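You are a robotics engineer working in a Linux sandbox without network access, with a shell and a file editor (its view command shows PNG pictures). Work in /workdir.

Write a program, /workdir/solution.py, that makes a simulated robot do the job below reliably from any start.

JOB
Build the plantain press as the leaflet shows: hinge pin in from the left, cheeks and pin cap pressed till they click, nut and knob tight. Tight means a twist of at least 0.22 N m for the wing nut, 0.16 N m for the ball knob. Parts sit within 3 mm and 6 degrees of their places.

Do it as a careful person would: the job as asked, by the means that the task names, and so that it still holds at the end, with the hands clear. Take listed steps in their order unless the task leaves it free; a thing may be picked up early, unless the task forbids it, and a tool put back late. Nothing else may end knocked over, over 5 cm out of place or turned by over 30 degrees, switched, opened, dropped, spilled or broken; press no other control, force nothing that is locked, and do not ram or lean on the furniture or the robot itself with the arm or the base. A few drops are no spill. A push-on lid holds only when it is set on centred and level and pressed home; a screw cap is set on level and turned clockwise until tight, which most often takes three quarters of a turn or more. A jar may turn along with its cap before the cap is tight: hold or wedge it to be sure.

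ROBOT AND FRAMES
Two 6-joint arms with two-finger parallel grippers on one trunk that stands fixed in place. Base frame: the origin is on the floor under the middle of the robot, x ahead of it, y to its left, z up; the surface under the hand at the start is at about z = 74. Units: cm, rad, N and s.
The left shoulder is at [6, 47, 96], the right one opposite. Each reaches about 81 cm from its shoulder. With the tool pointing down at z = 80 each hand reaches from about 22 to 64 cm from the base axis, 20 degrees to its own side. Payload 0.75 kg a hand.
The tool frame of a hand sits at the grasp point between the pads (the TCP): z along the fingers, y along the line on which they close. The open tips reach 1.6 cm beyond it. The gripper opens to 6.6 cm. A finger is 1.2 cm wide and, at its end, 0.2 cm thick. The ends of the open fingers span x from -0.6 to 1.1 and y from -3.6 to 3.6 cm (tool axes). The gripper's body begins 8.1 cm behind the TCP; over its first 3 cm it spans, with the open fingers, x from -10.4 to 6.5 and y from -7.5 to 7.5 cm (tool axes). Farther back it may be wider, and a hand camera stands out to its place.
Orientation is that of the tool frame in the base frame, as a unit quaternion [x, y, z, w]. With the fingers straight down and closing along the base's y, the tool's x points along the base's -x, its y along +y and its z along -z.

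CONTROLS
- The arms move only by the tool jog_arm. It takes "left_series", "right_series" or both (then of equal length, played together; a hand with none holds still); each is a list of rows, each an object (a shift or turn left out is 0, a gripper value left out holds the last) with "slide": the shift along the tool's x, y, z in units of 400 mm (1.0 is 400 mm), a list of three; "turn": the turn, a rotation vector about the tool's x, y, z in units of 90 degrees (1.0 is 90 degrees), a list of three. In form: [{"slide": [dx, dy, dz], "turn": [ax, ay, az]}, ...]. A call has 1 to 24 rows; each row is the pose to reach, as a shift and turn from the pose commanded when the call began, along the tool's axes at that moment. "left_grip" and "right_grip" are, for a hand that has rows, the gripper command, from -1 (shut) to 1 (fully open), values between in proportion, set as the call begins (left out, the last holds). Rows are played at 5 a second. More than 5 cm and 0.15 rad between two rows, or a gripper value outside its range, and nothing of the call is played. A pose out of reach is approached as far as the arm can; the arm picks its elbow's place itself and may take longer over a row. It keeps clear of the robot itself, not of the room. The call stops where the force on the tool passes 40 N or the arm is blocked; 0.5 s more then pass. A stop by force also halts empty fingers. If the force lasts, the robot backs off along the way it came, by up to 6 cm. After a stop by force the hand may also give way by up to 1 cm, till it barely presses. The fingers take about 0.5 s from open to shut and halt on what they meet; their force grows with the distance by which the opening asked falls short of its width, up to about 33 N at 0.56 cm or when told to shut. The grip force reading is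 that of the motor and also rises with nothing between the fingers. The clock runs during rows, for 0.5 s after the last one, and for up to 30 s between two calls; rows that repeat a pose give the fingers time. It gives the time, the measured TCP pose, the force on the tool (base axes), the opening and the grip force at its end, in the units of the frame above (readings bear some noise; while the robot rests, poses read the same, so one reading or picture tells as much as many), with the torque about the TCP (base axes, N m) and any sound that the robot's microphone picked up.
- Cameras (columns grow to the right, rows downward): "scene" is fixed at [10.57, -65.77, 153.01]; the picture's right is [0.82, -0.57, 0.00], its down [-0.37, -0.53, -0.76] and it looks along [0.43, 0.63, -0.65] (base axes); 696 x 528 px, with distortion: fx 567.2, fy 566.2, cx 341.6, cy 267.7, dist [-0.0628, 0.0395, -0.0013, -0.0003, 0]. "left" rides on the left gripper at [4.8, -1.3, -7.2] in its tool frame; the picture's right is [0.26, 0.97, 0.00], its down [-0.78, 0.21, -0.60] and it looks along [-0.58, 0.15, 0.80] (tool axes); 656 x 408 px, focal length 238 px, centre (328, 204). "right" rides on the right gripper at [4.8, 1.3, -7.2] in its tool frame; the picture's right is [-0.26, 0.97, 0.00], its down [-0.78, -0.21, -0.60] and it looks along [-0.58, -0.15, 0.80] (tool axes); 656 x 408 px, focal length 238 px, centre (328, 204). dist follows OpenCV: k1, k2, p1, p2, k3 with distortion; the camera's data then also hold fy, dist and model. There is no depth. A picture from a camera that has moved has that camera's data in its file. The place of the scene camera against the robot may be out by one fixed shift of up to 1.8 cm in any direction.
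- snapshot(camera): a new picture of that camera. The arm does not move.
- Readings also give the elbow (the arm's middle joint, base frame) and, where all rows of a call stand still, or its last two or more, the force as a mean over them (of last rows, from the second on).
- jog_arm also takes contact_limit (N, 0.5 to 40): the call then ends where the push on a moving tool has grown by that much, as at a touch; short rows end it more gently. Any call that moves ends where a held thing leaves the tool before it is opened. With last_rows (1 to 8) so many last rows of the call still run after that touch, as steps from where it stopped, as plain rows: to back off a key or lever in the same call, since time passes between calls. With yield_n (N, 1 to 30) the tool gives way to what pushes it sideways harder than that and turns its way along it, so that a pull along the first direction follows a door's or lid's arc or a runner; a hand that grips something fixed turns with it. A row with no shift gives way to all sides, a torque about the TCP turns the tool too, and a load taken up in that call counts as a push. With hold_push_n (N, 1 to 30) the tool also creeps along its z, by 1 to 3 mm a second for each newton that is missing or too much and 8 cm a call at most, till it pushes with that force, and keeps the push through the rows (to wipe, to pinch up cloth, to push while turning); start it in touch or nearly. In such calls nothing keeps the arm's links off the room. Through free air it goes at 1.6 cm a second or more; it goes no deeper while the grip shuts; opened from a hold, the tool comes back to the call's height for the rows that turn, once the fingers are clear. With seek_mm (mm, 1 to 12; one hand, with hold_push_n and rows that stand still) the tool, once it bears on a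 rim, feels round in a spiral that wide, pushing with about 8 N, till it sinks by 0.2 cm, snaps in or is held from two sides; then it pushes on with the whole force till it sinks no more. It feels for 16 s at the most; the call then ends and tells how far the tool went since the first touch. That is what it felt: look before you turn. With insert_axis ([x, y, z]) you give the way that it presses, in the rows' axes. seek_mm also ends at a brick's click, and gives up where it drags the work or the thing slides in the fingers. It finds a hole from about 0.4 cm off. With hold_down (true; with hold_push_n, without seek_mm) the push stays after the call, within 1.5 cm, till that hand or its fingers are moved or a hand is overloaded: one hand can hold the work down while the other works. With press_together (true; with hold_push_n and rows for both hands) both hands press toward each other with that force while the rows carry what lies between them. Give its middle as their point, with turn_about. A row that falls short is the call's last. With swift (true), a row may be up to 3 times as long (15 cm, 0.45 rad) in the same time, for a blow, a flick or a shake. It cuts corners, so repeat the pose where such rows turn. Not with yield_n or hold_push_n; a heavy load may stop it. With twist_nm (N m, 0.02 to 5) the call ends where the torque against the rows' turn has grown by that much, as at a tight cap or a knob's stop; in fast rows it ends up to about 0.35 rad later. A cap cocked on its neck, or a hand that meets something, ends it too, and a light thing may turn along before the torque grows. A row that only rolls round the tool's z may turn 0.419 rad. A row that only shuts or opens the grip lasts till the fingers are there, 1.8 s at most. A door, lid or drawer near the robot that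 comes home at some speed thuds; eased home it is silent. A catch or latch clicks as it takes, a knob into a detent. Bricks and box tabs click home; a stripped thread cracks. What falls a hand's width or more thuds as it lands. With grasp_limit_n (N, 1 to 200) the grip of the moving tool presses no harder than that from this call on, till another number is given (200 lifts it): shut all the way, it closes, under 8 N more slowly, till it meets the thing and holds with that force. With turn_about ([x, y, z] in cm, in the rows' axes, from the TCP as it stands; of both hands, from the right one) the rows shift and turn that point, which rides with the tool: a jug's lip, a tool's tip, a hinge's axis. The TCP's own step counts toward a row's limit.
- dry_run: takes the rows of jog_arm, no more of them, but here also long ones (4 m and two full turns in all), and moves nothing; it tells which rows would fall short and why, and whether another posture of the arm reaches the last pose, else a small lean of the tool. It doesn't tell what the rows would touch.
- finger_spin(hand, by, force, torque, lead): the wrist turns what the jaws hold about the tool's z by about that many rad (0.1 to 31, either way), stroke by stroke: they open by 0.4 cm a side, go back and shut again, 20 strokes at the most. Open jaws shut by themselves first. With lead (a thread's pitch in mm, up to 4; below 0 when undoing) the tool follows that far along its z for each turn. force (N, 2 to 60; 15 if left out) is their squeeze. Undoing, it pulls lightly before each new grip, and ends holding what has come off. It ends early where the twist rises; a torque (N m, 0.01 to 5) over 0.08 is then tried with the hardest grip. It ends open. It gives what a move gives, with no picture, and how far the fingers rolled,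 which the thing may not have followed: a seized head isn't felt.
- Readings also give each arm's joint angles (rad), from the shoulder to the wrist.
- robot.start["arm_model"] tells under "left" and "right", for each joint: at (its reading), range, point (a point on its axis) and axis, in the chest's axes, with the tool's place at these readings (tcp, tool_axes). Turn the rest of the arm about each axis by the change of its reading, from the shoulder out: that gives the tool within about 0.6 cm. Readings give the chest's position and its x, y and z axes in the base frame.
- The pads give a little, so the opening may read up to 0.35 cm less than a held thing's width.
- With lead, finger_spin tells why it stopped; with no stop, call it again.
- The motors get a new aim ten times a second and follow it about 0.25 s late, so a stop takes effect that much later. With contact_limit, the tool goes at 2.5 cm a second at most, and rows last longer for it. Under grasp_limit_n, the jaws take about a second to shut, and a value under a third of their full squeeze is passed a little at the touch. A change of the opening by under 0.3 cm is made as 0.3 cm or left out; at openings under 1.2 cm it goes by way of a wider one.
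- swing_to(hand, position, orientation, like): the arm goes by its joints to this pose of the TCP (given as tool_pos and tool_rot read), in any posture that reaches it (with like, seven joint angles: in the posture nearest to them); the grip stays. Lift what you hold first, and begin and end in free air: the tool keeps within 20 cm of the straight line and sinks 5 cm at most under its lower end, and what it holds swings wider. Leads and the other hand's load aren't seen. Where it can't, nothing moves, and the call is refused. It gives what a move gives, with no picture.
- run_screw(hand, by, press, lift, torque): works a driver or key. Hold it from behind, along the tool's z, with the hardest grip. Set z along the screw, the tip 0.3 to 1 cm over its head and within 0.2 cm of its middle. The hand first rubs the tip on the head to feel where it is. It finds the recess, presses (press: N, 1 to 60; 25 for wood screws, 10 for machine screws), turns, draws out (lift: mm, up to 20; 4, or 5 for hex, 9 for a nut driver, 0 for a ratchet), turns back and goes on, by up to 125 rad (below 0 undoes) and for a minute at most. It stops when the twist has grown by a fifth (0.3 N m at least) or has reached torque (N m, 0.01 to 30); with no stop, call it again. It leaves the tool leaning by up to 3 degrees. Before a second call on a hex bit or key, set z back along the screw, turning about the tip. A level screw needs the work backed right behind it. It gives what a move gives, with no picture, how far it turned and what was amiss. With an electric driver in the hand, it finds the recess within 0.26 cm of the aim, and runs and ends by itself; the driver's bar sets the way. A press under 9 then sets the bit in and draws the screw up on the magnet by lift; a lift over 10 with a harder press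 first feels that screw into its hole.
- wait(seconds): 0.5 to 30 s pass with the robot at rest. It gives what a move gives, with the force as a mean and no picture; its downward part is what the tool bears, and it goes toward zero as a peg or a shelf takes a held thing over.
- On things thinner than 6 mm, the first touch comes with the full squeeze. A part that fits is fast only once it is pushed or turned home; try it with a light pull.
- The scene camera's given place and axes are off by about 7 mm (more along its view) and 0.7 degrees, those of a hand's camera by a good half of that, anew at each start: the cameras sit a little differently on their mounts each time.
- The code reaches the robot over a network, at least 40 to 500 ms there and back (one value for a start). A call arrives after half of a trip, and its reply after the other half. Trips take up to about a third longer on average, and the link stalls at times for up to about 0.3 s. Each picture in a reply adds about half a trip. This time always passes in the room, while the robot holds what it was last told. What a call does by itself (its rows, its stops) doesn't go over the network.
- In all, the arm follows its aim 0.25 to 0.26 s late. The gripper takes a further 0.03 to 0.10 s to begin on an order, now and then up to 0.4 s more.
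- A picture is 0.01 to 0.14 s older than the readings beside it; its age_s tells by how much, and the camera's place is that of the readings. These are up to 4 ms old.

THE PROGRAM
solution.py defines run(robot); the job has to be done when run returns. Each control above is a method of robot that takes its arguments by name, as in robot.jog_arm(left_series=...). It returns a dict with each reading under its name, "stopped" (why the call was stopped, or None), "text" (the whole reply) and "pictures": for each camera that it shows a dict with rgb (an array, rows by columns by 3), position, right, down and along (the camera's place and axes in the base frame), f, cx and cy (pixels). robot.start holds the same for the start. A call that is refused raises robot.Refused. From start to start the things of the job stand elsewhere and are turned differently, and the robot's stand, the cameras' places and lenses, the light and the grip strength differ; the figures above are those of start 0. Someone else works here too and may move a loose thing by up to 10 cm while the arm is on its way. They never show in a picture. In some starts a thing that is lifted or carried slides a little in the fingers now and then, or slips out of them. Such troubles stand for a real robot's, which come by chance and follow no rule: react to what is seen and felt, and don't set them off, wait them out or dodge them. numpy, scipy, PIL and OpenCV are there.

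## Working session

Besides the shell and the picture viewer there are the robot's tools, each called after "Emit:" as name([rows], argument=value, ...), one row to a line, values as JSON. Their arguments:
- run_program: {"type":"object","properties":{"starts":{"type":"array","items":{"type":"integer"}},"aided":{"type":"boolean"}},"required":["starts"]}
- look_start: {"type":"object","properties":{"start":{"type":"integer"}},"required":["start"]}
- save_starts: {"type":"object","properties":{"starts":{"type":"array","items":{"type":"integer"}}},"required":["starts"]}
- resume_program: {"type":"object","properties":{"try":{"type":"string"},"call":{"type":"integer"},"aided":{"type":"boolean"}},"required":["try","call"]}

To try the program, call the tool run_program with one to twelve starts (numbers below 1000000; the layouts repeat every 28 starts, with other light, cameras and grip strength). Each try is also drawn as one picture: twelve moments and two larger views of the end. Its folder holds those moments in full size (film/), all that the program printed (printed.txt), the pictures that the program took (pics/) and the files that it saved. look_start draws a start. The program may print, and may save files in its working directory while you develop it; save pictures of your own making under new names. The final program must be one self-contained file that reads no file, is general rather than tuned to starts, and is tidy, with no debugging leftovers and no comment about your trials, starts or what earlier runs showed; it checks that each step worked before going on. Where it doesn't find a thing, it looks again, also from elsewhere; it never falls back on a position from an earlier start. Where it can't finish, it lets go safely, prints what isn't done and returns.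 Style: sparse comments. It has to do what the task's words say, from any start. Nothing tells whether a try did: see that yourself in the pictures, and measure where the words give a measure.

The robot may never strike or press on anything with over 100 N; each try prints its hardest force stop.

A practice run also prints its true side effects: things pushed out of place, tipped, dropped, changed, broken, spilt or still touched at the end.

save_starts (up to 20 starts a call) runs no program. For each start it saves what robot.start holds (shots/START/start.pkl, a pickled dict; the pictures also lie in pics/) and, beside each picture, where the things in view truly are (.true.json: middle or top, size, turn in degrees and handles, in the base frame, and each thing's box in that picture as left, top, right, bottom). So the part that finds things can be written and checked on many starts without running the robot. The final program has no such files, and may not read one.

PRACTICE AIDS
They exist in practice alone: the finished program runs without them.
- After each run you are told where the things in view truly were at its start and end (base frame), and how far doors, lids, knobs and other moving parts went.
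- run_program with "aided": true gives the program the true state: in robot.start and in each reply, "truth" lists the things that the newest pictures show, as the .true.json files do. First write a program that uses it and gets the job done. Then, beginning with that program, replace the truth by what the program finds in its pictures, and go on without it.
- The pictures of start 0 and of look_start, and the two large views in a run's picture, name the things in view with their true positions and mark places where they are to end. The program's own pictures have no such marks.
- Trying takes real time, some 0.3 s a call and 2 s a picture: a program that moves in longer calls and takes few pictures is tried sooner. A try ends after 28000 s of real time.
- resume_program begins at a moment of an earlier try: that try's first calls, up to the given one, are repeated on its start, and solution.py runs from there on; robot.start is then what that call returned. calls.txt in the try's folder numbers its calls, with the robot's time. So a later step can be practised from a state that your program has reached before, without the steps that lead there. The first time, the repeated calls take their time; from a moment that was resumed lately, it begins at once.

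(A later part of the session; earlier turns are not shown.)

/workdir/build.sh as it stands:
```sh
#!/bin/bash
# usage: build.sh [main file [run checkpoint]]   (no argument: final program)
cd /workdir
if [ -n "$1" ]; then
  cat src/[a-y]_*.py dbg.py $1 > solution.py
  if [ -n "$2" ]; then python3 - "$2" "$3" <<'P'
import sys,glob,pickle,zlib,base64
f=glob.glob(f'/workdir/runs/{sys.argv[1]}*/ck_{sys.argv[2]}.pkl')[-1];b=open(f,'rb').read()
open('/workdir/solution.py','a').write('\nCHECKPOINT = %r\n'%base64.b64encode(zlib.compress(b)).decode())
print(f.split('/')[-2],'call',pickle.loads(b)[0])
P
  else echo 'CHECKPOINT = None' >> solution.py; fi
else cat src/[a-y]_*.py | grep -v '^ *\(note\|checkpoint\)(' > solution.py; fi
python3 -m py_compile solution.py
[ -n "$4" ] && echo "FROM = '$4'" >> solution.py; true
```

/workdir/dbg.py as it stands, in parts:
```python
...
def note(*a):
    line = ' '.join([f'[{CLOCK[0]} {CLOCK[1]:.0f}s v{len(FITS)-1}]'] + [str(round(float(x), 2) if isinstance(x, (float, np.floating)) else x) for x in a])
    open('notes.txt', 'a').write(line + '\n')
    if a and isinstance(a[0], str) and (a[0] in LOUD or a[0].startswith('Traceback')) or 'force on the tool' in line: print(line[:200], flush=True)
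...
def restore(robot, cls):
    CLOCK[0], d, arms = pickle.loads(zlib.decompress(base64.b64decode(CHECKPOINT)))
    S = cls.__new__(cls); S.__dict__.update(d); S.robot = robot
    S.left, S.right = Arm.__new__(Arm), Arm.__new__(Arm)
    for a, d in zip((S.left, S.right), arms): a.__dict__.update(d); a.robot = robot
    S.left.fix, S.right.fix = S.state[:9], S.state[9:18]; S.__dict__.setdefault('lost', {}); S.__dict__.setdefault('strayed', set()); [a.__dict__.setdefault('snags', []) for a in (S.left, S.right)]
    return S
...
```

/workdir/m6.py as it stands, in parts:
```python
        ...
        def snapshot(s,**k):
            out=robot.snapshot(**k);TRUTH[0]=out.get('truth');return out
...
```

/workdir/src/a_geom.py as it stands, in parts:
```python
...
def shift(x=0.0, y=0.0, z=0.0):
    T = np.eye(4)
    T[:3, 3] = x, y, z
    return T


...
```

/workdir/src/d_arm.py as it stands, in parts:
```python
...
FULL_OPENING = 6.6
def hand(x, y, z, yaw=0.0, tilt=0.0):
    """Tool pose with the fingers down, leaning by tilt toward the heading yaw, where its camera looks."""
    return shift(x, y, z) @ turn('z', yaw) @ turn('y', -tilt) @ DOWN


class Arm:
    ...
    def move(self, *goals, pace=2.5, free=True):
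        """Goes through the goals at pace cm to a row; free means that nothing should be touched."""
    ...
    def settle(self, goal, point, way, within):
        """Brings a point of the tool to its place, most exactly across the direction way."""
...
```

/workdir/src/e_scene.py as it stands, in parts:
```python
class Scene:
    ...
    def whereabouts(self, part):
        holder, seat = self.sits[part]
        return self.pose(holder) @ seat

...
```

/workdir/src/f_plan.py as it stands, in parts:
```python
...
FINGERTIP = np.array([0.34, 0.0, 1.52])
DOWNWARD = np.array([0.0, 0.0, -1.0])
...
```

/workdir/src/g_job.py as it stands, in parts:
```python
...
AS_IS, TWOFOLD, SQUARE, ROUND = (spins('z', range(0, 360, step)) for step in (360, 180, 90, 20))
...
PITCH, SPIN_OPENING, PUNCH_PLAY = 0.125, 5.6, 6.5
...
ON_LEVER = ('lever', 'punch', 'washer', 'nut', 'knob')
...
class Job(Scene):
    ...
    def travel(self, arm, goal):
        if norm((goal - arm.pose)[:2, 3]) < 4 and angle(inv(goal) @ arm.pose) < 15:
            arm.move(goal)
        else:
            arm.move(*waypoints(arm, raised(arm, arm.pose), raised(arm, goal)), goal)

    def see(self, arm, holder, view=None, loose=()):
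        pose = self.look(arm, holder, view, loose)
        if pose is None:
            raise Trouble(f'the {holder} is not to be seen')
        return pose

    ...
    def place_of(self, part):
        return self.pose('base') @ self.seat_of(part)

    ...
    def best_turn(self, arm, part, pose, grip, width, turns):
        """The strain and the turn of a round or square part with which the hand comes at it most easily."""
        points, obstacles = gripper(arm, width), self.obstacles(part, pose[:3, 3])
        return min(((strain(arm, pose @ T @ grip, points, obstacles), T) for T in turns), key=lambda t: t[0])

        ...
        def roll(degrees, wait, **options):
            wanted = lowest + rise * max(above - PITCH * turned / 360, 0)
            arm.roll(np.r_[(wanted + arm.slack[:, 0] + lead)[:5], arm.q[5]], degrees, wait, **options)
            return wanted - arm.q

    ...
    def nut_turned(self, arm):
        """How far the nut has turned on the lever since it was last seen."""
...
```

Emit:
run_program(starts=[68,69,70,71,72,73,74,75,76,77,78,79])

```text
start 68: the program ran to its end; ended at 1071 s after 665 calls; force stops 0; side effects: none; picture: runs/071_start68/film.png
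truly, at the start (base frame, cm): press base middle [52.2, 8.7, 75.2], turned -98.0 degrees; lever stop middle [42.0, 42.7, 77.7], turned -100.0 degrees; cup mould middle [55.1, 28.1, 76.6], turned -100.0 degrees; punch middle [40.9, 30.7, 78.8], turned -100.0 degrees; press lever middle [56.7, -21.1, 78.1], turned -88.0 degrees; hinge pin middle [48.8, 38.3, 76.8], turned -10.0 degrees; thick washer middle [48.7, -12.8, 76.3], turned -88.0 degrees; hinge cheek middle [57.7, 42.4, 79.4], turned -100.0 degrees; hinge cheek middle [56.6, 36.5, 79.4], turned -100.0 degrees; pin cap middle [48.5, -6.3, 76.2], turned 2.0 degrees; wing nut middle [56.5, -7.6, 76.3], turned -88.0 degrees; ball knob middle [64.1, -8.8, 77.7], turned -88.0 degrees; press board middle [48.8, 35.4, 75.4], turned -100.0 degrees; lever board middle [56.7, -13.6, 75.4], turned -88.0 degrees
truly, at the end (base frame, cm): press base middle [36.6, 6.8, 75.2], turned -101.0 degrees; lever stop middle [31.3, 7.8, 77.5], turned -141.0 degrees; cup mould middle [37.6, 6.6, 77.1], turned -100.0 degrees; punch middle [37.6, 6.6, 80.6], turned -101.0 degrees; press lever middle [35.5, 7.0, 81.8], turned -101.0 degrees; hinge pin middle [45.0, 5.3, 80.9], turned 169.0 degrees; thick washer middle [37.6, 6.6, 82.3], turned -61.0 degrees; hinge cheek middle [45.5, 7.8, 79.0], turned -101.0 degrees; hinge cheek middle [44.5, 2.7, 79.0], turned -101.0 degrees; pin cap middle [44.2, 1.0, 80.9], turned -11.0 degrees; wing nut middle [37.6, 6.6, 83.6], turned 175.0 degrees; ball knob middle [26.0, 8.7, 84.6], turned -61.0 degrees; press board middle [48.8, 35.4, 75.4], turned -100.0 degrees; lever board middle [56.6, -13.7, 75.4], turned -88.0 degrees

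start 69: the program ran to its end; ended at 1343 s after 651 calls; force stops 0; side effects: none; picture: runs/071_start69/film.png
truly, at the start (base frame, cm): press base middle [52.4, 11.5, 75.2], turned -93.0 degrees; lever stop middle [39.4, 38.6, 77.7], turned -81.0 degrees; cup mould middle [56.7, 29.3, 76.6], turned -81.0 degrees; punch middle [42.3, 27.0, 78.8], turned -81.0 degrees; press lever middle [54.2, -22.4, 78.1], turned -101.0 degrees; hinge pin middle [47.3, 36.8, 76.8], turned 9.0 degrees; thick washer middle [48.4, -12.6, 76.3], turned -101.0 degrees; hinge cheek middle [54.3, 43.6, 79.4], turned -81.0 degrees; hinge cheek middle [55.3, 37.7, 79.4], turned -81.0 degrees; pin cap middle [49.6, -6.2, 76.2], turned -11.0 degrees; wing nut middle [57.2, -9.2, 76.3], turned -101.0 degrees; ball knob middle [64.2, -12.1, 77.7], turned -101.0 degrees; lever board middle [56.0, -15.1, 75.4], turned -101.0 degrees; press board middle [48.3, 34.0, 75.4], turned -81.0 degrees
truly, at the end (base frame, cm): press base middle [35.3, 8.0, 75.2], turned -93.0 degrees; lever stop middle [29.9, 8.3, 77.5], turned -134.0 degrees; cup mould middle [36.3, 7.9, 77.1], turned -90.0 degrees; punch middle [36.4, 7.9, 80.6], turned 176.0 degrees; press lever middle [34.2, 8.0, 81.8], turned -93.0 degrees; hinge pin middle [43.8, 7.5, 80.9], turned 177.0 degrees; thick washer middle [36.3, 7.9, 82.3], turned -92.0 degrees; hinge cheek middle [44.0, 10.1, 79.0], turned -93.0 degrees; hinge cheek middle [43.7, 4.9, 79.0], turned -93.0 degrees; pin cap middle [43.5, 3.2, 80.9], turned -3.0 degrees; wing nut middle [36.4, 7.9, 83.6], turned 178.0 degrees; ball knob middle [24.6, 8.6, 84.6], turned -51.0 degrees; press board middle [48.2, 34.0, 75.4], turned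 -81.0 degrees; lever board middle [55.7, -15.2, 75.4], turned -101.0 degrees

start 70: the program ran to its end; ended at 1347 s after 673 calls; force stops 0; side effects: none; picture: runs/071_start70/film.png
truly, at the start (base frame, cm): press base middle [53.7, 12.0, 75.2], turned -93.0 degrees; lever stop middle [42.5, 41.7, 77.7], turned -89.0 degrees; cup mould middle [58.1, 29.9, 76.6], turned -89.0 degrees; punch middle [43.6, 29.7, 78.8], turned -89.0 degrees; press lever middle [44.8, -20.4, 78.1], turned -103.0 degrees; hinge pin middle [50.0, 38.7, 76.8], turned 1.0 degrees; thick washer middle [39.3, -10.4, 76.3], turned -103.0 degrees; hinge cheek middle [57.9, 44.4, 79.4], turned -89.0 degrees; hinge cheek middle [58.0, 38.4, 79.4], turned -89.0 degrees; pin cap middle [40.7, -4.1, 76.2], turned -12.0 degrees; wing nut middle [48.2, -7.3, 76.3], turned -103.0 degrees; ball knob middle [55.2, -10.5, 77.7], turned -103.0 degrees; press board middle [50.6, 35.8, 75.4], turned -89.0 degrees; lever board middle [46.8, -13.2, 75.4], turned -103.0 degrees
truly, at the end (base frame, cm): press base middle [36.0, 9.4, 75.2], turned -93.0 degrees; lever stop middle [30.5, 9.7, 77.5], turned -153.0 degrees; cup mould middle [37.0, 9.3, 77.1], turned -93.0 degrees; punch middle [37.0, 9.3, 80.6], turned 175.0 degrees; press lever middle [34.9, 9.5, 81.8], turned -93.0 degrees; hinge pin middle [44.5, 9.0, 80.9], turned 177.0 degrees; thick washer middle [37.1, 9.3, 82.3], turned -115.0 degrees; hinge cheek middle [44.6, 11.5, 79.0], turned -94.0 degrees; hinge cheek middle [44.3, 6.3, 79.0], turned -93.0 degrees; pin cap middle [44.2, 4.6, 80.9], turned -3.0 degrees; wing nut middle [37.1, 9.3, 83.6], turned 174.0 degrees; ball knob middle [25.3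, 10.0, 84.6], turned -51.0 degrees; press board middle [50.5, 35.8, 75.4], turned -89.0 degrees; lever board middle [46.8, -13.2, 75.4], turned -103.0 degrees

start 71: the program ran to its end; ended at 1154 s after 640 calls; force stops 0; side effects: none; picture: runs/071_start71/film.png
truly, at the start (base frame, cm): press base middle [56.0, 9.6, 75.2], turned -96.0 degrees; lever stop middle [50.6, 45.3, 77.7], turned -115.0 degrees; cup mould middle [59.6, 27.9, 76.6], turned -115.0 degrees; punch middle [46.5, 34.0, 78.8], turned -115.0 degrees; press lever middle [47.9, -21.8, 78.1], turned -107.0 degrees; hinge pin middle [56.1, 39.3, 76.8], turned -25.0 degrees; thick washer middle [42.9, -11.5, 76.3], turned -107.0 degrees; hinge cheek middle [65.8, 41.0, 79.4], turned -115.0 degrees; hinge cheek middle [63.2, 35.6, 79.4], turned -115.0 degrees; pin cap middle [44.8, -5.2, 76.2], turned -16.0 degrees; wing nut middle [52.0, -8.9, 76.3], turned -107.0 degrees; ball knob middle [58.8, -12.5, 77.7], turned -107.0 degrees; lever board middle [50.3, -14.7, 75.4], turned -107.0 degrees
truly, at the end (base frame, cm): press base middle [36.9, 8.6, 75.2], turned -95.0 degrees; cup mould middle [37.9, 8.4, 77.1], turned -134.0 degrees; punch middle [37.9, 8.4, 80.6], turned 174.0 degrees; press lever middle [35.8, 8.6, 81.8], turned -94.0 degrees; hinge pin middle [45.4, 8.0, 80.9], turned 175.0 degrees; thick washer middle [37.9, 8.4, 82.3], turned -92.0 degrees; hinge cheek middle [45.6, 10.5, 79.0], turned -95.0 degrees; hinge cheek middle [45.2, 5.3, 79.0], turned -95.0 degrees; pin cap middle [45.0, 3.6, 80.9], turned -5.0 degrees; wing nut middle [38.0, 8.4, 83.6], turned 174.0 degrees; ball knob middle [26.2, 9.3, 84.6], turned -45.0 degrees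; press board middle [55.1, 36.5, 75.4], turned -115.0 degrees; lever board middle [50.4, -14.7, 75.4], turned -106.0 degrees

start 72: the program ran to its end; ended at 1053 s after 647 calls; force stops 0; side effects: none; picture: runs/071_start72/film.png
truly, at the start (base frame, cm): press base middle [51.6, 9.9, 75.2], turned -87.0 degrees; lever stop middle [43.9, 39.1, 77.7], turned -74.0 degrees; cup mould middle [62.1, 31.9, 76.6], turned -74.0 degrees; punch middle [48.2, 27.8, 78.8], turned -74.0 degrees; press lever middle [47.5, -21.7, 78.1], turned -109.0 degrees; hinge pin middle [51.9, 38.2, 76.8], turned 16.0 degrees; thick washer middle [42.9, -11.2, 76.3], turned -109.0 degrees; hinge cheek middle [58.1, 45.8, 79.4], turned -74.0 degrees; hinge cheek middle [59.7, 40.0, 79.4], turned -74.0 degrees; pin cap middle [45.0, -5.0, 76.2], turned -18.0 degrees; wing nut middle [52.1, -9.0, 76.3], turned -109.0 degrees; ball knob middle [58.7, -12.8, 77.7], turned -109.0 degrees; lever board middle [50.2, -14.7, 75.4], turned -109.0 degrees; press board middle [53.2, 35.5, 75.4], turned -74.0 degrees
truly, at the end (base frame, cm): press base middle [36.0, 9.6, 75.2], turned -89.0 degrees; lever stop middle [30.6, 9.5, 77.5], turned -129.0 degrees; cup mould middle [37.0, 9.5, 77.1], turned -88.0 degrees; punch middle [37.1, 9.6, 80.5], turned -180.0 degrees; press lever middle [35.0, 9.6, 81.8], turned -89.0 degrees; hinge pin middle [44.6, 9.7, 80.9], turned -179.0 degrees; thick washer middle [37.2, 9.6, 82.3], turned -110.0 degrees; hinge cheek middle [44.5, 12.3, 79.0], turned -89.0 degrees; hinge cheek middle [44.6, 7.1, 79.0], turned -89.0 degrees; pin cap middle [44.6, 5.4, 80.9], turned 1.0 degrees; wing nut middle [37.2, 9.6, 83.6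], turned -179.0 degrees; ball knob middle [25.4, 9.5, 84.6], turned -89.0 degrees; press board middle [53.1, 35.5, 75.4], turned -74.0 degrees; lever board middle [50.0, -14.8, 75.4], turned -108.0 degrees

start 73: the program ran to its end; ended at 1056 s after 640 calls; force stops 0; side effects: none; picture: runs/071_start73/film.png
truly, at the start (base frame, cm): press base middle [54.0, 11.7, 75.2], turned -92.0 degrees; lever stop middle [50.3, 39.9, 77.7], turned -74.0 degrees; cup mould middle [68.5, 32.6, 76.6], turned -74.0 degrees; punch middle [54.6, 28.7, 78.8], turned -74.0 degrees; press lever middle [49.8, -22.8, 78.1], turned -104.0 degrees; hinge pin middle [58.3, 39.0, 76.8], turned 16.0 degrees; thick washer middle [44.4, -12.7, 76.3], turned -104.0 degrees; hinge cheek middle [64.5, 46.6, 79.4], turned -74.0 degrees; hinge cheek middle [66.2, 40.8, 79.4], turned -74.0 degrees; pin cap middle [46.0, -6.4, 76.2], turned -14.0 degrees; wing nut middle [53.4, -9.8, 76.3], turned -104.0 degrees; ball knob middle [60.3, -13.1, 77.7], turned -104.0 degrees; lever board middle [51.9, -15.7, 75.4], turned -104.0 degrees; press board middle [59.6, 36.4, 75.4], turned -74.0 degrees
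truly, at the end (base frame, cm): press base middle [35.6, 8.4, 75.2], turned -92.0 degrees; lever stop middle [30.1, 8.5, 77.5], turned -132.0 degrees; cup mould middle [36.6, 8.3, 77.1], turned -112.0 degrees; punch middle [36.6, 8.3, 80.5], turned 178.0 degrees; press lever middle [34.5, 8.4, 81.8], turned -92.0 degrees; hinge pin middle [44.1, 8.1, 80.9], turned 178.0 degrees; thick washer middle [36.6, 8.3, 82.3], turned -91.0 degrees; hinge cheek middle [44.1, 10.7, 79.0], turned -92.0 degrees; hinge cheek middle [44.0, 5.5, 79.0], turned -92.0 degrees; pin cap middle [44.0, 3.7, 80.9], turned -2.0 degrees; wing nut middle [36.7, 8.3, 83.6], turned -179.0 degrees; ball knob middle [24.9, 8.7, 84.6], turned -51.0 degrees; press board middle [59.4, 36.3, 75.4], turned -74.0 degrees; lever board middle [51.8, -15.8, 75.4], turned -104.0 degrees

start 74: the program ran to its end; ended at 1146 s after 700 calls; force stops 0; side effects: none; picture: runs/071_start74/film.png
truly, at the start (base frame, cm): press base middle [51.3, 9.4, 75.2], turned -102.0 degrees; lever stop middle [40.6, 40.7, 77.7], turned -91.0 degrees; cup mould middle [55.8, 28.4, 76.6], turned -91.0 degrees; punch middle [41.3, 28.7, 78.8], turned -91.0 degrees; press lever middle [48.6, -21.6, 78.1], turned -92.0 degrees; hinge pin middle [47.9, 37.5, 76.8], turned -1.0 degrees; thick washer middle [41.2, -12.9, 76.3], turned -92.0 degrees; hinge cheek middle [56.1, 42.9, 79.4], turned -91.0 degrees; hinge cheek middle [56.0, 36.9, 79.4], turned -91.0 degrees; pin cap middle [41.4, -6.4, 76.2], turned -1.0 degrees; wing nut middle [49.3, -8.1, 76.3], turned -92.0 degrees; ball knob middle [56.8, -9.8, 77.7], turned -92.0 degrees; press board middle [48.4, 34.6, 75.4], turned -91.0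 degrees; lever board middle [49.2, -14.1, 75.4], turned -92.0 degrees
truly, at the end (base frame, cm): press base middle [36.9, 10.0, 75.2], turned -102.0 degrees; lever stop middle [31.5, 11.1, 77.5], turned -141.0 degrees; cup mould middle [37.9, 9.7, 77.1], turned -100.0 degrees; punch middle [38.0, 9.7, 80.6], turned -101.0 degrees; press lever middle [35.8, 10.1, 81.8], turned -102.0 degrees; hinge pin middle [45.2, 8.3, 80.9], turned -12.0 degrees; thick washer middle [38.0, 9.8, 82.3], turned -41.0 degrees; hinge cheek middle [45.8, 10.8, 79.0], turned -102.0 degrees; hinge cheek middle [44.7, 5.7, 79.0], turned -102.0 degrees; pin cap middle [44.3, 4.0, 80.9], turned -12.0 degrees; wing nut middle [38.0, 9.7, 83.6], turned 179.0 degrees; ball knob middle [26.4, 12.1, 84.6], turned -60.0 degrees; press board middle [48.3, 34.5, 75.4], turned -92.0 degrees; lever board middle [49.0, -14.1, 75.4], turned -92.0 degrees

start 75: the program ran to its end; ended at 1909 s after 1241 calls; force stops 0; side effects: none; picture: runs/071_start75/film.png
truly, at the start (base frame, cm): press base middle [52.3, 8.9, 75.2], turned -88.0 degrees; lever stop middle [42.9, 42.3, 77.7], turned -110.0 degrees; cup mould middle [53.3, 25.7, 76.6], turned -110.0 degrees; punch middle [39.7, 30.7, 78.8], turned -110.0 degrees; press lever middle [47.0, -21.7, 78.1], turned -82.0 degrees; hinge pin middle [48.8, 36.8, 76.8], turned -20.0 degrees; thick washer middle [38.3, -14.3, 76.3], turned -82.0 degrees; hinge cheek middle [58.3, 39.3, 79.4], turned -110.0 degrees; hinge cheek middle [56.2, 33.7, 79.4], turned -110.0 degrees; pin cap middle [37.4, -7.9, 76.2], turned 8.0 degrees; wing nut middle [45.5, -8.3, 76.3], turned -82.0 degrees; ball knob middle [53.1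, -8.8, 77.7], turned -82.0 degrees; lever board middle [46.3, -14.2, 75.4], turned -82.0 degrees; press board middle [48.3, 33.9, 75.4], turned -110.0 degrees
truly, at the end (base frame, cm): press base middle [35.1, 5.9, 75.2], turned -91.0 degrees; lever stop middle [29.6, 6.0, 77.5], turned -170.0 degrees; cup mould middle [36.1, 5.8, 77.1], turned -104.0 degrees; punch middle [36.2, 5.9, 80.5], turned 173.0 degrees; press lever middle [34.0, 5.9, 81.8], turned -91.0 degrees; hinge pin middle [43.6, 5.8, 80.9], turned 179.0 degrees; thick washer middle [36.2, 5.9, 82.3], turned -72.0 degrees; hinge cheek middle [43.7, 8.4, 79.0], turned -91.0 degrees; hinge cheek middle [43.6, 3.2, 79.0], turned -91.0 degrees; pin cap middle [43.5, 1.4, 80.9], turned -1.0 degrees; wing nut middle [36.2, 5.9, 83.6], turned -125.0 degrees; ball knob middle [24.4, 6.1, 84.6], turned -50.0 degrees; lever board middle [46.1, -14.4, 75.4], turned -82.0 degrees; press board middle [47.9, 34.0, 75.4], turned -110.0 degrees
Trouble: the punch stays twisted
Trouble: the punch stays twisted
Trouble: the punch stays twisted
Trouble: the punch stays twisted
Trouble: the punch stays twisted
Trouble: the punch stays twisted
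[1241 1908s v401] GAVE UP truing up

start 76: the program ran to its end; ended at 1263 s after 704 calls; force stops 0; side effects: none; picture: runs/071_start76/film.png
truly, at the start (base frame, cm): press base middle [53.0, 8.6, 75.2], turned -83.0 degrees; lever stop middle [44.2, 38.6, 77.7], turned -69.0 degrees; cup mould middle [63.0, 33.1, 76.6], turned -69.0 degrees; punch middle [49.5, 27.8, 78.8], turned -69.0 degrees; press lever middle [50.8, -23.2, 78.1], turned -82.0 degrees; hinge pin middle [52.3, 38.4, 76.8], turned 21.0 degrees; thick washer middle [42.0, -15.9, 76.3], turned -82.0 degrees; hinge cheek middle [57.7, 46.6, 79.4], turned -69.0 degrees; hinge cheek middle [59.9, 41.0, 79.4], turned -69.0 degrees; pin cap middle [41.0, -9.4, 76.2], turned 9.0 degrees; wing nut middle [49.2, -9.8, 76.3], turned -82.0 degrees; ball knob middle [56.8, -10.2, 77.7], turned -82.0 degrees; lever board middle [50.1, -15.7, 75.4], turned -82.0 degrees
truly, at the end (base frame, cm): press base middle [37.0, 6.1, 75.2], turned -85.0 degrees; cup mould middle [38.0, 6.1, 77.1], turned -84.0 degrees; punch middle [38.1, 6.2, 80.6], turned -85.0 degrees; press lever middle [35.9, 6.0, 81.8], turned -85.0 degrees; hinge pin middle [45.4, 6.9, 80.9], turned -175.0 degrees; thick washer middle [38.0, 6.2, 82.3], turned -66.0 degrees; hinge cheek middle [45.3, 9.4, 79.0], turned -85.0 degrees; hinge cheek middle [45.7, 4.2, 79.0], turned -85.0 degrees; pin cap middle [45.8, 2.6, 80.9], turned 5.0 degrees; wing nut middle [38.1, 6.2, 83.6], turned 164.0 degrees; ball knob middle [26.3, 5.2, 84.6], turned -44.0 degrees; press board middle [53.9, 35.9, 75.4], turned -69.0 degrees; lever board middle [50.0, -15.8, 75.4], turned -82.0 degrees
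Trouble: the lever has left the fingers

start 77: the program ran to its end; ended at 1164 s after 686 calls; force stops 0; side effects: none; picture: runs/071_start77/film.png
truly, at the start (base frame, cm): press base middle [61.2, 11.7, 75.2], turned -87.0 degrees; lever stop middle [45.6, 42.5, 77.7], turned -89.0 degrees; cup mould middle [61.3, 30.9, 76.6], turned -89.0 degrees; punch middle [46.9, 30.5, 78.8], turned -89.0 degrees; press lever middle [50.0, -18.3, 78.1], turned -81.0 degrees; hinge pin middle [53.1, 39.6, 76.8], turned 1.0 degrees; thick washer middle [41.2, -11.1, 76.3], turned -81.0 degrees; hinge cheek middle [61.0, 45.4, 79.4], turned -89.0 degrees; hinge cheek middle [61.1, 39.4, 79.4], turned -89.0 degrees; pin cap middle [40.2, -4.6, 76.2], turned 9.0 degrees; wing nut middle [48.3, -4.9, 76.3], turned -81.0 degrees; ball knob middle [56.0, -5.3, 77.7], turned -81.0 degrees; press board middle [53.7, 36.7, 75.4], turned -89.0 degrees; lever board middle [49.3, -10.8, 75.4], turned -81.0 degrees
truly, at the end (base frame, cm): press base middle [37.1, 8.1, 75.2], turned -89.0 degrees; cup mould middle [38.1, 8.1, 77.1], turned -106.0 degrees; punch middle [38.2, 8.1, 80.6], turned -178.0 degrees; press lever middle [36.0, 8.0, 81.8], turned -89.0 degrees; hinge pin middle [45.6, 8.4, 80.9], turned -179.0 degrees; thick washer middle [38.1, 8.2, 82.3], turned -66.0 degrees; hinge cheek middle [45.5, 11.0, 79.0], turned -89.0 degrees; hinge cheek middle [45.7, 5.8, 79.0], turned -89.0 degrees; pin cap middle [45.7, 4.0, 80.9], turned 1.0 degrees; wing nut middle [38.2, 8.1, 83.6], turned 165.0 degrees; ball knob middle [26.4, 7.8, 84.6], turned -64.0 degrees; press board middle [53.4, 36.7, 75.4], turned -88.0 degrees; lever board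 middle [49.1, -10.9, 75.4], turned -81.0 degrees

start 78: the program ran to its end; ended at 1145 s after 676 calls; force stops 0; side effects: none; picture: runs/071_start78/film.png
truly, at the start (base frame, cm): press base middle [58.8, 9.0, 75.2], turned -87.0 degrees; lever stop middle [45.2, 39.4, 77.7], turned -83.0 degrees; cup mould middle [62.1, 29.4, 76.6], turned -83.0 degrees; punch middle [47.7, 27.6, 78.8], turned -83.0 degrees; press lever middle [51.6, -22.2, 78.1], turned -95.0 degrees; hinge pin middle [53.0, 37.2, 76.8], turned 7.0 degrees; thick washer middle [44.7, -13.1, 76.3], turned -95.0 degrees; hinge cheek middle [60.3, 43.8, 79.4], turned -83.0 degrees; hinge cheek middle [61.0, 37.8, 79.4], turned -83.0 degrees; pin cap middle [45.2, -6.7, 76.2], turned -4.0 degrees; wing nut middle [53.1, -8.8, 76.3], turned -95.0 degrees; ball knob middle [60.4, -10.9, 77.7], turned -95.0 degrees; press board middle [53.9, 34.4, 75.4], turned -83.0 degrees; lever board middle [52.6, -14.8, 75.4], turned -95.0 degrees
truly, at the end (base frame, cm): press base middle [36.4, 6.2, 75.2], turned -88.0 degrees; lever stop middle [30.9, 6.0, 77.5], turned -129.0 degrees; cup mould middle [37.3, 6.1, 77.1], turned -108.0 degrees; punch middle [37.4, 6.2, 80.6], turned -179.0 degrees; press lever middle [35.3, 6.1, 81.8], turned -89.0 degrees; hinge pin middle [44.9, 6.4, 80.9], turned -178.0 degrees; thick washer middle [37.4, 6.2, 82.3], turned -68.0 degrees; hinge cheek middle [44.8, 9.0, 79.0], turned -88.0 degrees; hinge cheek middle [44.9, 3.8, 79.0], turned -89.0 degrees; pin cap middle [45.0, 2.1, 80.9], turned 2.0 degrees; wing nut middle [37.4, 6.2, 83.6], turned -166.0 degrees; ball knob middle [25.7, 5.9, 84.6], turned -68.0 degrees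; press board middle [53.8, 34.5, 75.4], turned -83.0 degrees; lever board middle [52.5, -14.9, 75.4], turned -94.0 degrees

start 79: the program ran to its end; ended at 1132 s after 678 calls; force stops 0; side effects: none; picture: runs/071_start79/film.png
truly, at the start (base frame, cm): press base middle [58.7, 9.8, 75.2], turned -80.0 degrees; lever stop middle [40.9, 38.1, 77.7], turned -83.0 degrees; cup mould middle [57.7, 28.1, 76.6], turned -83.0 degrees; punch middle [43.3, 26.3, 78.8], turned -83.0 degrees; press lever middle [56.4, -21.6, 78.1], turned -93.0 degrees; hinge pin middle [48.6, 36.0, 76.8], turned 7.0 degrees; thick washer middle [49.2, -12.7, 76.3], turned -93.0 degrees; hinge cheek middle [55.9, 42.5, 79.4], turned -83.0 degrees; hinge cheek middle [56.7, 36.5, 79.4], turned -83.0 degrees; pin cap middle [49.6, -6.2, 76.2], turned -3.0 degrees; wing nut middle [57.5, -8.1, 76.3], turned -93.0 degrees; ball knob middle [64.9, -10.0, 77.7], turned -93.0 degrees; press board middle [49.5, 33.1, 75.4], turned -83.0 degrees; lever board middle [57.2, -14.1, 75.4], turned -93.0 degrees
truly, at the end (base frame, cm): press base middle [36.5, 6.9, 75.2], turned -83.0 degrees; lever stop middle [31.0, 6.2, 77.5], turned -122.0 degrees; cup mould middle [37.4, 6.9, 77.1], turned -84.0 degrees; punch middle [37.5, 7.0, 80.5], turned -172.0 degrees; press lever middle [35.4, 6.8, 81.8], turned -83.0 degrees; hinge pin middle [44.9, 8.1, 80.9], turned -173.0 degrees; thick washer middle [37.5, 7.0, 82.3], turned -63.0 degrees; hinge cheek middle [44.6, 10.5, 79.0], turned -83.0 degrees; hinge cheek middle [45.2, 5.4, 79.0], turned -83.0 degrees; pin cap middle [45.4, 3.7, 80.9], turned 7.0 degrees; wing nut middle [37.5, 7.0, 83.6], turned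 164.0 degrees; ball knob middle [25.8, 5.6, 84.6], turned -43.0 degrees; press board middle [49.4, 33.1, 75.4], turned -83.0 degrees; lever board middle [57.0, -14.2, 75.4], turned -93.0 degrees
```

```bash
cd /workdir; cp -r src src_bak071; for s in 68 69 70 71 72 73 74 76 77 78 79; do echo "== $s"; grep "nut turned" runs/071_start$s/notes.txt | awk '{printf "%s(%s,%s) ", $6,$7,$9}'; echo; grep -h "tighten" runs/071_start$s/notes.txt | awk '{printf "%s/%s ", $7,$8}'; echo; done; echo; sed -n '/DONE washer/,$p' runs/071_start75/notes.txt | grep -v "look base" | grep -v " back " | cut -c1-150 | head -110
```

```text
== 68
1.48(0.76,0.03) -0.22(0.64,0.01) -0.1(0.59,-0.07) 0.7(0.55,-0.51) 0.09(0.57,-0.64) 0.29(0.53,-0.59) 0.48(0.63,-0.51) 0.36(0.59,-0.39) 0.56(0.52,-0.48) 0.65(0.5,-0.62) 0.23(0.38,-0.76) -0.01(0.8,-0.04) -0.47(0.67,0.05) 0.28(0.64,-0.02) 0.61(0.7,-0.7) 0.41(0.71,-0.82) 0.55(0.64,-0.72) 0.09(0.54,-0.65) 
0.39/0.3 0.37/0.28 0.45/0.36 0.67/0.58 
== 69
-0.84(0.91,-0.03) -0.0(0.61,-0.04) 0.14(0.65,0.02) 0.07(0.67,-0.59) 0.64(0.61,-0.68) 0.73(0.58,-0.63) 0.74(0.59,-0.66) 0.57(0.59,-0.47) 0.61(0.59,-0.4) 0.7(0.57,-0.58) 0.56(0.57,-0.83) 
0.37/0.26 0.43/0.32 0.42/0.31 0.44/0.33 0.51/0.4 0.77/0.67 
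== 70
1.26(0.77,-0.02) -0.11(0.63,0.0) -0.32(0.63,-0.04) 0.44(0.58,-0.55) 0.43(0.64,-0.62) 0.72(0.61,-0.52) 0.63(0.57,-0.48) 0.64(0.59,-0.44) 0.39(0.58,-0.35) 0.26(0.54,-0.59) 0.89(0.57,-0.72) 
0.19/0.11 0.29/0.21 0.37/0.29 0.31/0.23 0.38/0.3 0.41/0.33 0.39/0.31 0.5/0.42 0.54/0.45 
== 71
1.09(0.87,0.01) -0.15(0.67,0.07) 0.01(0.68,-0.02) 0.12(0.67,-0.57) 0.87(0.62,-0.73) 0.51(0.67,-0.72) 0.46(0.69,-0.65) 0.59(0.67,-0.57) 0.46(0.62,-0.44) 0.51(0.66,-0.56) 0.59(0.58,-0.82) 
0.44/0.33 0.41/0.3 0.5/0.39 0.22/0.12 0.39/0.29 
== 72
0.94(0.81,0.0) -0.15(0.72,0.03) -0.03(0.73,-0.02) 0.15(0.66,-0.6) 0.43(0.73,-0.59) 0.37(0.74,-0.56) 0.66(0.68,-0.5) 0.36(0.72,-0.33) 0.2(0.62,-0.47) 0.72(0.69,-0.63) 0.55(0.65,-0.7) -0.27(0.87,-0.04) -0.11(0.68,-0.03) 0.36(0.79,-0.01) 0.09(0.7,-0.73) 0.54(0.67,-0.81) 0.33(0.71,-0.66) 0.52(0.74,-0.62) 0.46(0.71,-0.52) 
0.39/0.27 0.4/0.28 0.4/0.28 0.48/0.36 0.57/0.47 
== 73
1.46(0.72,-0.02) -0.33(0.63,-0.01) 0.14(0.63,0.01) 0.31(0.59,-0.61) 0.5(0.65,-0.72) 0.43(0.64,-0.69) 0.59(0.67,-0.6) 0.28(0.62,-0.52) 0.61(0.5,-0.54) 0.41(0.64,-0.73) 0.43(0.58,-0.88) 0.29(0.88,-0.04) -0.25(0.73,-0.07) -0.14(0.69,-0.06) 0.24(0.68,-0.74) 1.04(0.69,-0.96) 0.26(0.66,-1.0) 
0.35/0.25 0.42/0.32 0.44/0.34 0.42/0.32 0.46/0.36 1.01/0.9 
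== 74
-0.12(0.82,0.06) -0.03(0.73,-0.04) -0.28(0.77,-0.07) 0.21(0.75,-0.58) 0.57(0.71,-0.64) 0.63(0.67,-0.66) 0.73(0.72,-0.6) 0.32(0.58,-0.54) 0.38(0.58,-0.38) 0.46(0.63,-0.63) 0.57(0.61,-0.7) -0.2(0.77,0.02) 0.11(0.74,-0.05) 0.08(0.74,0.04) 0.07(0.75,-0.59) 0.22(0.71,-0.84) 0.67(0.74,-0.74) 0.7(0.72,-0.69) 
0.23/0.13 0.22/0.12 0.22/0.12 0.32/0.22 0.3/0.2 0.36/0.26 0.4/0.3 0.46/0.36 0.66/0.55 
== 76
0.47(0.64,-0.01) 0.4(0.58,-0.01) 0.29(0.56,-0.03) 0.06(0.51,-0.58) 0.19(0.57,-0.57) 0.41(0.56,-0.56) 0.63(0.57,-0.47) 0.87(0.55,-0.28) 0.19(0.59,-0.46) 0.25(0.6,-0.67) 0.64(0.57,-0.8) -0.3(0.8,-0.12) -0.01(0.62,-0.01) -0.02(0.62,0.0) 0.2(0.58,-0.7) 0.77(0.61,-0.78) 0.49(0.6,-0.68) 0.71(0.59,-0.62) 
0.38/0.29 0.37/0.28 0.39/0.3 0.42/0.33 0.44/0.35 0.5/0.41 0.74/0.63 
== 77
4.87(0.79,-0.03) 0.12(0.57,0.06) -0.05(0.57,0.04) 0.05(0.55,-0.54) 0.5(0.63,-0.53) 0.46(0.65,-0.57) 0.52(0.61,-0.55) 0.66(0.63,-0.35) 0.34(0.56,-0.49) 0.38(0.6,-0.68) 0.74(0.58,-0.76) 0.35(0.8,-0.05) 0.17(0.6,0.03) -0.41(0.66,0.04) 0.14(0.61,-0.63) 0.43(0.6,-0.75) 0.76(0.6,-0.69) 0.58(0.57,-0.61) 
0.21/0.12 0.2/0.11 0.24/0.15 0.29/0.2 0.36/0.27 0.37/0.28 0.41/0.32 0.44/0.35 0.45/0.36 0.21/0.12 0.3/0.21 0.35/0.27 0.4/0.32 
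== 78
1.85(0.86,-0.03) -0.1(0.68,-0.04) 0.3(0.67,0.0) 0.15(0.69,-0.53) 0.25(0.69,-0.53) 0.47(0.66,-0.57) 0.42(0.68,-0.55) 0.57(0.66,-0.47) 0.56(0.63,-0.42) 0.12(0.62,-0.59) 0.37(0.53,-0.73) 0.07(0.83,-0.02) 0.36(0.62,0.07) -0.23(0.74,-0.02) 0.22(0.76,-0.63) 0.63(0.65,-0.73) 0.57(0.57,-0.68) 0.7(0.7,-0.59) 
0.38/0.28 0.44/0.34 0.48/0.38 0.8/0.69 
== 79
0.38(0.76,-0.03) 0.61(0.63,0.06) 0.44(0.59,-0.03) 0.09(0.61,-0.63) 0.36(0.57,-0.72) 0.51(0.58,-0.77) 0.6(0.64,-0.71) 0.41(0.66,-0.66) 0.96(0.68,-0.42) 0.1(0.7,-0.62) 0.61(0.69,-0.8) -0.76(0.8,0.03) -0.02(0.69,0.02) 0.1(0.63,-0.01) 0.14(0.66,-0.7) 0.75(0.61,-0.9) 0.92(0.62,-0.94) 
0.44/0.33 0.41/0.3 0.43/0.32 0.47/0.36 1.01/0.91 

[376 701s v118] DONE washer
[376 701s v118] grip nut 3.31 20 0.79
[379 709s v119] look lever board 0.97
[379 709s v119] find nut 0.82 [ 0.01  0.02 -0.   -0.07  0.06 -0.06]
[381 711s v120] look lever board 0.98
[381 711s v120] find nut 0.78 [ 0.06  0.02 -0.01 -0.09  0.18  0.25]
[382 714s v120] at grip [-0.01 -0.03  0.09  0.01  0.21  0.06]
[383 716s v120] width 1.67
[385 720s v121] hold 0.72 12 1.67 [-0.03 -0.   -0.06 -0.41 -1.39  0.05]
[385 720s v121] checkpoint got nut
[387 725s v122] hold 0.87 12 1.67 [-0.03 -0.   -0.04 -0.32 -1.07  0.07]
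[387 725s v122] find punch 1.0 [  0.04   0.    -0.     0.02  -0.02 -89.71]
[389 728s v123] hold 0.82 12 1.67 [-0.03 -0.01 -0.03 -0.36 -1.   -0.04]
[389 728s v123] find punch 0.97 [  0.04   0.01  -0.     0.04  -0.01 -89.68]
[391 732s v124] hold 0.78 12 1.67 [-0.03 -0.01 -0.02 -0.48 -0.9   0.05]
[394 738s v124] over 1.5 [-0.    0.02  1.75 -0.26 -0.05  0.14]
[396 739s v125] hold 0.76 12 1.67 [-0.03 -0.01 -0.04 -0.43 -1.04  0.09]
[396 739s v125] probe [-0.04 -0.02  1.13 -0.55  0.02 -0.03] [-1.1 -1.4 -0.5]
[398 742s v126] hold 0.74 1 1.67 [-0.03 -0.01 -0.05 -0.31 -1.07  0.09]
[398 742s v126] down [0.   0.14 0.96 0.5  0.21 0.52] [ 3.   6.  -0.1]
[401 746s v127] find nut 0.76 [ -0.05  -0.14   0.95   0.04   0.04 -19.58]
[401 746s v127] checkpoint in nut
[407 764s v128] find nut 0.94 [  0.05   0.03   0.94  -0.01   0.04 -19.47]
[409 767s v129] find nut 0.83 [  0.04   0.04   0.93   0.09   0.14 -19.54]
[410 770s v129] above 0.93 [-0.08  0.02 -1.06 -0.01 -0.02 -0.26]
[472 881s v129] tighten 2188.87 60 0.33 0.23 1.57 -94.73
[473 882s v129] tighten 2196.85 9.1 0.34 0.24 1.59 -102.71
[474 883s v129] tighten 2203.99 8.4 0.53 0.43 1.62 -109.85
[474 883s v129] checkpoint spun nut
[481 901s v130] find lever 0.94 [-0.03  0.26 -0.   -0.01 -0.   -2.57]
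[482 901s v131] find nut 0.73 [ -0.03   0.28  -0.01  -1.45   1.03 -41.12]
[482 901s v131] checkpoint nut
[482 901s v131] DONE nut
[482 901s v131] grip knob 0.06 16 0.01
[487 916s v132] look lever board 1.0
[487 916s v132] find knob 0.9 [ 0.05  0.09 -0.   -0.04  0.01 -0.06]
[489 919s v133] look lever board 1.0
[489 919s v133] find knob 0.91 [ 0.07  0.08 -0.03  0.05 -0.03 -0.04]
[490 922s v133] at grip [-0.07  0.06 -0.03  0.   -0.27 -0.07]
[491 923s v133] width 3.51
[493 927s v134] hold 0.96 1 3.51 [ 0.06  0.02  0.01  0.11 -1.09 -0.13]
[493 927s v134] checkpoint got knob
[496 934s v135] hold 0.96 1 3.51 [ 0.08  0.03 -0.01 -0.08 -1.66 -0.  ]
[496 934s v135] find lever 0.95 [-0.01  0.28 -0.    0.02 -0.   -2.41]
[498 937s v136] hold 1.0 1 3.51 [ 0.08  0.03 -0.01  0.22 -1.49 -0.05]
[498 937s v136] find lever 0.95 [-0.03  0.29 -0.01  0.06  0.02 -2.46]
[500 940s v137] hold 1.0 1 3.51 [ 0.08  0.03 -0.01  0.08 -1.61 -0.03]
[500 940s v137] find lever 0.98 [-0.02  0.29 -0.02  0.1   0.04 -2.47]
[505 949s v137] over 1.6 [ 0.08  0.07  1.91  0.04  0.09 -0.02]
[507 951s v138] hold 1.0 1 3.51 [ 0.08  0.03 -0.02  0.12 -1.66 -0.01]
[507 951s v138] find lever 0.97 [-0.06  0.28 -0.03  0.11  0.02 -2.01]
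[507 951s v138] probe [-0.12 -0.01  1.29 -0.49  0.93 -0.12] [-2.1 -6.5 -0.2]
[509 953s v139] hold 0.98 1 3.51 [ 0.07  0.02 -0.01  0.21 -2.77 -0.04]
[509 953s v139] find lever 0.97 [-0.02  0.32 -0.03  0.1   0.01 -2.52]
[509 953s v139] down [-0.02  0.01  0.86  0.64 -0.94 -0.22] [ 1.2  5.3 -1.2]
[512 958s v140] find knob 0.98 [-0.03  0.77  0.88  0.19 -0.3  39.77]
[512 958s v140] checkpoint in knob
[517 972s v141] find knob 1.0 [-0.04  0.9   0.87  0.07 -0.26 39.76]
[519 975s v142] find knob 0.97 [-0.03  0.92  0.85 -0.05 -0.32 39.82]
[520 978s v142] above 0.87 [-0.04 -0.05 -0.81  0.07  0.16 -0.09]
[582 1090s v142] tighten 2192.01 60 0.91 0.82 3.48 -38.83
[582 1090s v142] checkpoint spun knob
[588 1103s v143] find lever 0.89 [-0.03  0.27 -0.03  0.11  0.   -2.25]
[589 1103s v144] find knob 0.99 [-0.04  0.72 -0.02  0.02 -0.03  0.79]
[589 1103s v144] checkpoint knob
[589 1103s v144] DONE knob
[594 1112s v146] nut turned 3.8 0.7 -1.92 -0.06 6.59 36.59
[597 1115s v148] nut turned 0.54 0.54 -2.02 0.03 6.59 36.99
[600 1119s v149] nut turned -0.13 0.51 -1.43 0.06 4.29 36.91
[602 1121s v150] nut turned -0.11 0.51 1.26 -0.6 4.32 40.19
[604 1123s v151] nut turned 0.3 0.46 2.5 -0.61 4.32 43.18
[606 1124s v152] nut turned -0.12 0.45 2.76 -0.58 4.32 46.47
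[608 1126s v153] nut turned -0.19 0.54 2.71 -0.49 4.29 50.13
[610 1128s v154] nut turned 0.27 0.45 2.69 -0.37 4.29 53.82
[612 1130s v155] nut turned 0.09 0.45 2.75 -0.62 4.27 56.97
[614 1131s v156] nut turned -0.2 0.54 2.7 -0.8 4.29 59.92
[616 1133s v157] nut turned -0.08 0.56 2.47 -0.72 4.27 62.75
[623 1144s v159] nut turned -0.12 0.68 2.51 0.02 6.56 36.94
[626 1147s v161] nut turned 0.24 0.56 2.41 0.07 6.56 36.98
[628 1150s v162] nut turned -0.26 0.5 1.2 0.03 4.29 36.85
[630 1151s v163] nut turned 0.26 0.52 2.55 -0.72 4.29 39.85
[632 1153s v164] nut turned -0.63 0.57 2.82 -0.7 4.32 42.94
[634 1155s v165] nut turned 0.33 0.5 2.69 -0.6 4.32 46.19
[636 1156s v166] nut turned 0.17 0.53 2.67 -0.46 4.32 49.49
[638 1158s v167] nut turned -0.08 0.49 2.57 -0.36 4.29 53.52
[640 1160s v168] nut turned -0.13 0.48 2.78 -0.58 4.27 56.83
[642 1161s v169] nut turned -0.04 0.51 2.82 -0.77 4.27 60.12
[644 1163s v170] nut turned 0.04 0.57 2.52 -0.71 4.27 62.99
[651 1174s v172] nut turned -0.05 0.71 2.1 0.03 6.56 37.05
[654 1177s v174] nut turned 0.37 0.6 2.13 0.0 6.56 36.91
[656 1180s v175] nut turned -0.27 0.47 0.96 0.0 4.29 36.77
[658 1181s v176] nut turned 0.47 0.53 2.51 -0.74 4.29 39.68
[660 1183s v177] nut turned -0.39 0.56 2.79 -0.67 4.32 42.7
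[662 1185s v178] nut turned -0.12 0.53 2.65 -0.57 4.32 45.96
[664 1186s v179] nut turned 0.44 0.53 2.66 -0.51 4.32 49.41
[666 1188s v180] nut turned 0.04 0.53 2.61 -0.36 4.29 53.34
[668 1190s v181] nut turned -0.05 0.43 2.65 -0.59 4.27 56.79
[670 1192s v182] nut turned -0.0 0.48 2.75 -0.76 4.27 60.13
[672 1193s v183] nut turned -0.09 0.58 2.69 -0.89 4.29 62.97
[677 1202s v184] find lever 0.94 [-0.02 -0.3  -0.03  0.11 -0.    2.17]
[677 1202s v184] aside -0.75
[691 1225s v186] find lever 0.92 [ 0.04 -0.05 -0.03  0.11 -0.01  0.01]
[691 1225s v186] aside -0.05
[691 1225s v186] TROUBLE the punch stays twisted
[691 1225s v186] checkpoint trouble None 0
[698 1238s v187] base [35.27  6.   -1.23]
[703 1247s v189] nut turned -0.12 0.64 -0.14 -0.02 6.56 37.03
[706 1251s v191] nut turned -0.09 0.57 0.03 0.0 6.56 37.02
[709 1255s v192] nut turned 0.12 0.48 0.31 0.03 4.29 36.98
[711 1257s v193] nut turned -0.15 0.54 2.6 -0.66 4.27 40.22
```

```bash
cd /workdir && cat > m7.py <<'E'
def truth(S,tag):
    out=S.robot.snapshot(camera='scene');T={t['name']:t for t in out['truth']}
    note('RESULT',tag,*['%s %s'%(n,T[k].get('yaw')) for n,k in (('b','press base'),('l','press lever'),('p','punch'),('n','wing nut'),('w','thick washer')) if k in T],'M',S.left.moment[2],'q5',np.degrees(S.left.q[5]),S.left.width)
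    return T
def pinch(S,part,z,yaw):
    arm=S.left
    arm.grip(SPIN_OPENING if part=='nut' else FULL_OPENING,1)
    pose=S.whereabouts('nut') if part=='nut' else S.place_of('punch')
    grip=hand(0,0,z,yaw)@shift(z=-FINGERTIP[2])
    if part=='nut': grip=S.best_turn(arm,'nut',pose,grip,SPIN_OPENING,TWOFOLD)[1]@grip
    S.travel(arm,shift(z=9)@pose@grip)
    for h in (4,0):
        S.see(arm,'base',None,ON_LEVER);S.nut_turned(arm)
        pose=S.whereabouts('nut') if part=='nut' else S.place_of('punch')
        arm.move(shift(z=h)@pose@grip,pace=0.8)
    arm.settle(pose@grip,FINGERTIP,DOWNWARD,0.08);arm.grip(0,5)
    return pose@grip
def leave(S,goal):
    S.left.grip(FULL_OPENING);S.left.move(shift(z=7)@goal,pace=1.2)
def main(robot):
    S=restore(robot,Job);arm=S.left
    T=truth(S,'start');note('RESULT',T['wing nut'])
    for k in range(5):
        goal=pinch(S,'nut',0.43,90);S.nut_turned(arm);total=0;ms=[]
        for i in range(14):
            arm.roll(arm.q+arm.slack[:,0],5,1);ms.append(arm.moment[2]);total+=S.nut_turned(arm)
            if total<-7: break
        note('RESULT','tightened',total,np.array(ms));leave(S,goal);truth(S,'after')
        goal=pinch(S,'punch',1.75,-12);S.nut_turned(arm);ts=[]
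        for i in range(5):
            arm.roll(arm.q+arm.slack[:,0],-5,1);ts.append(S.nut_turned(arm))
        note('RESULT','creep',sum(ts),np.array(ts),arm.moment[2]);leave(S,goal);truth(S,'after')
E
./build.sh m7.py 063_start56 nut
```

```text
063_start56 call 493
```

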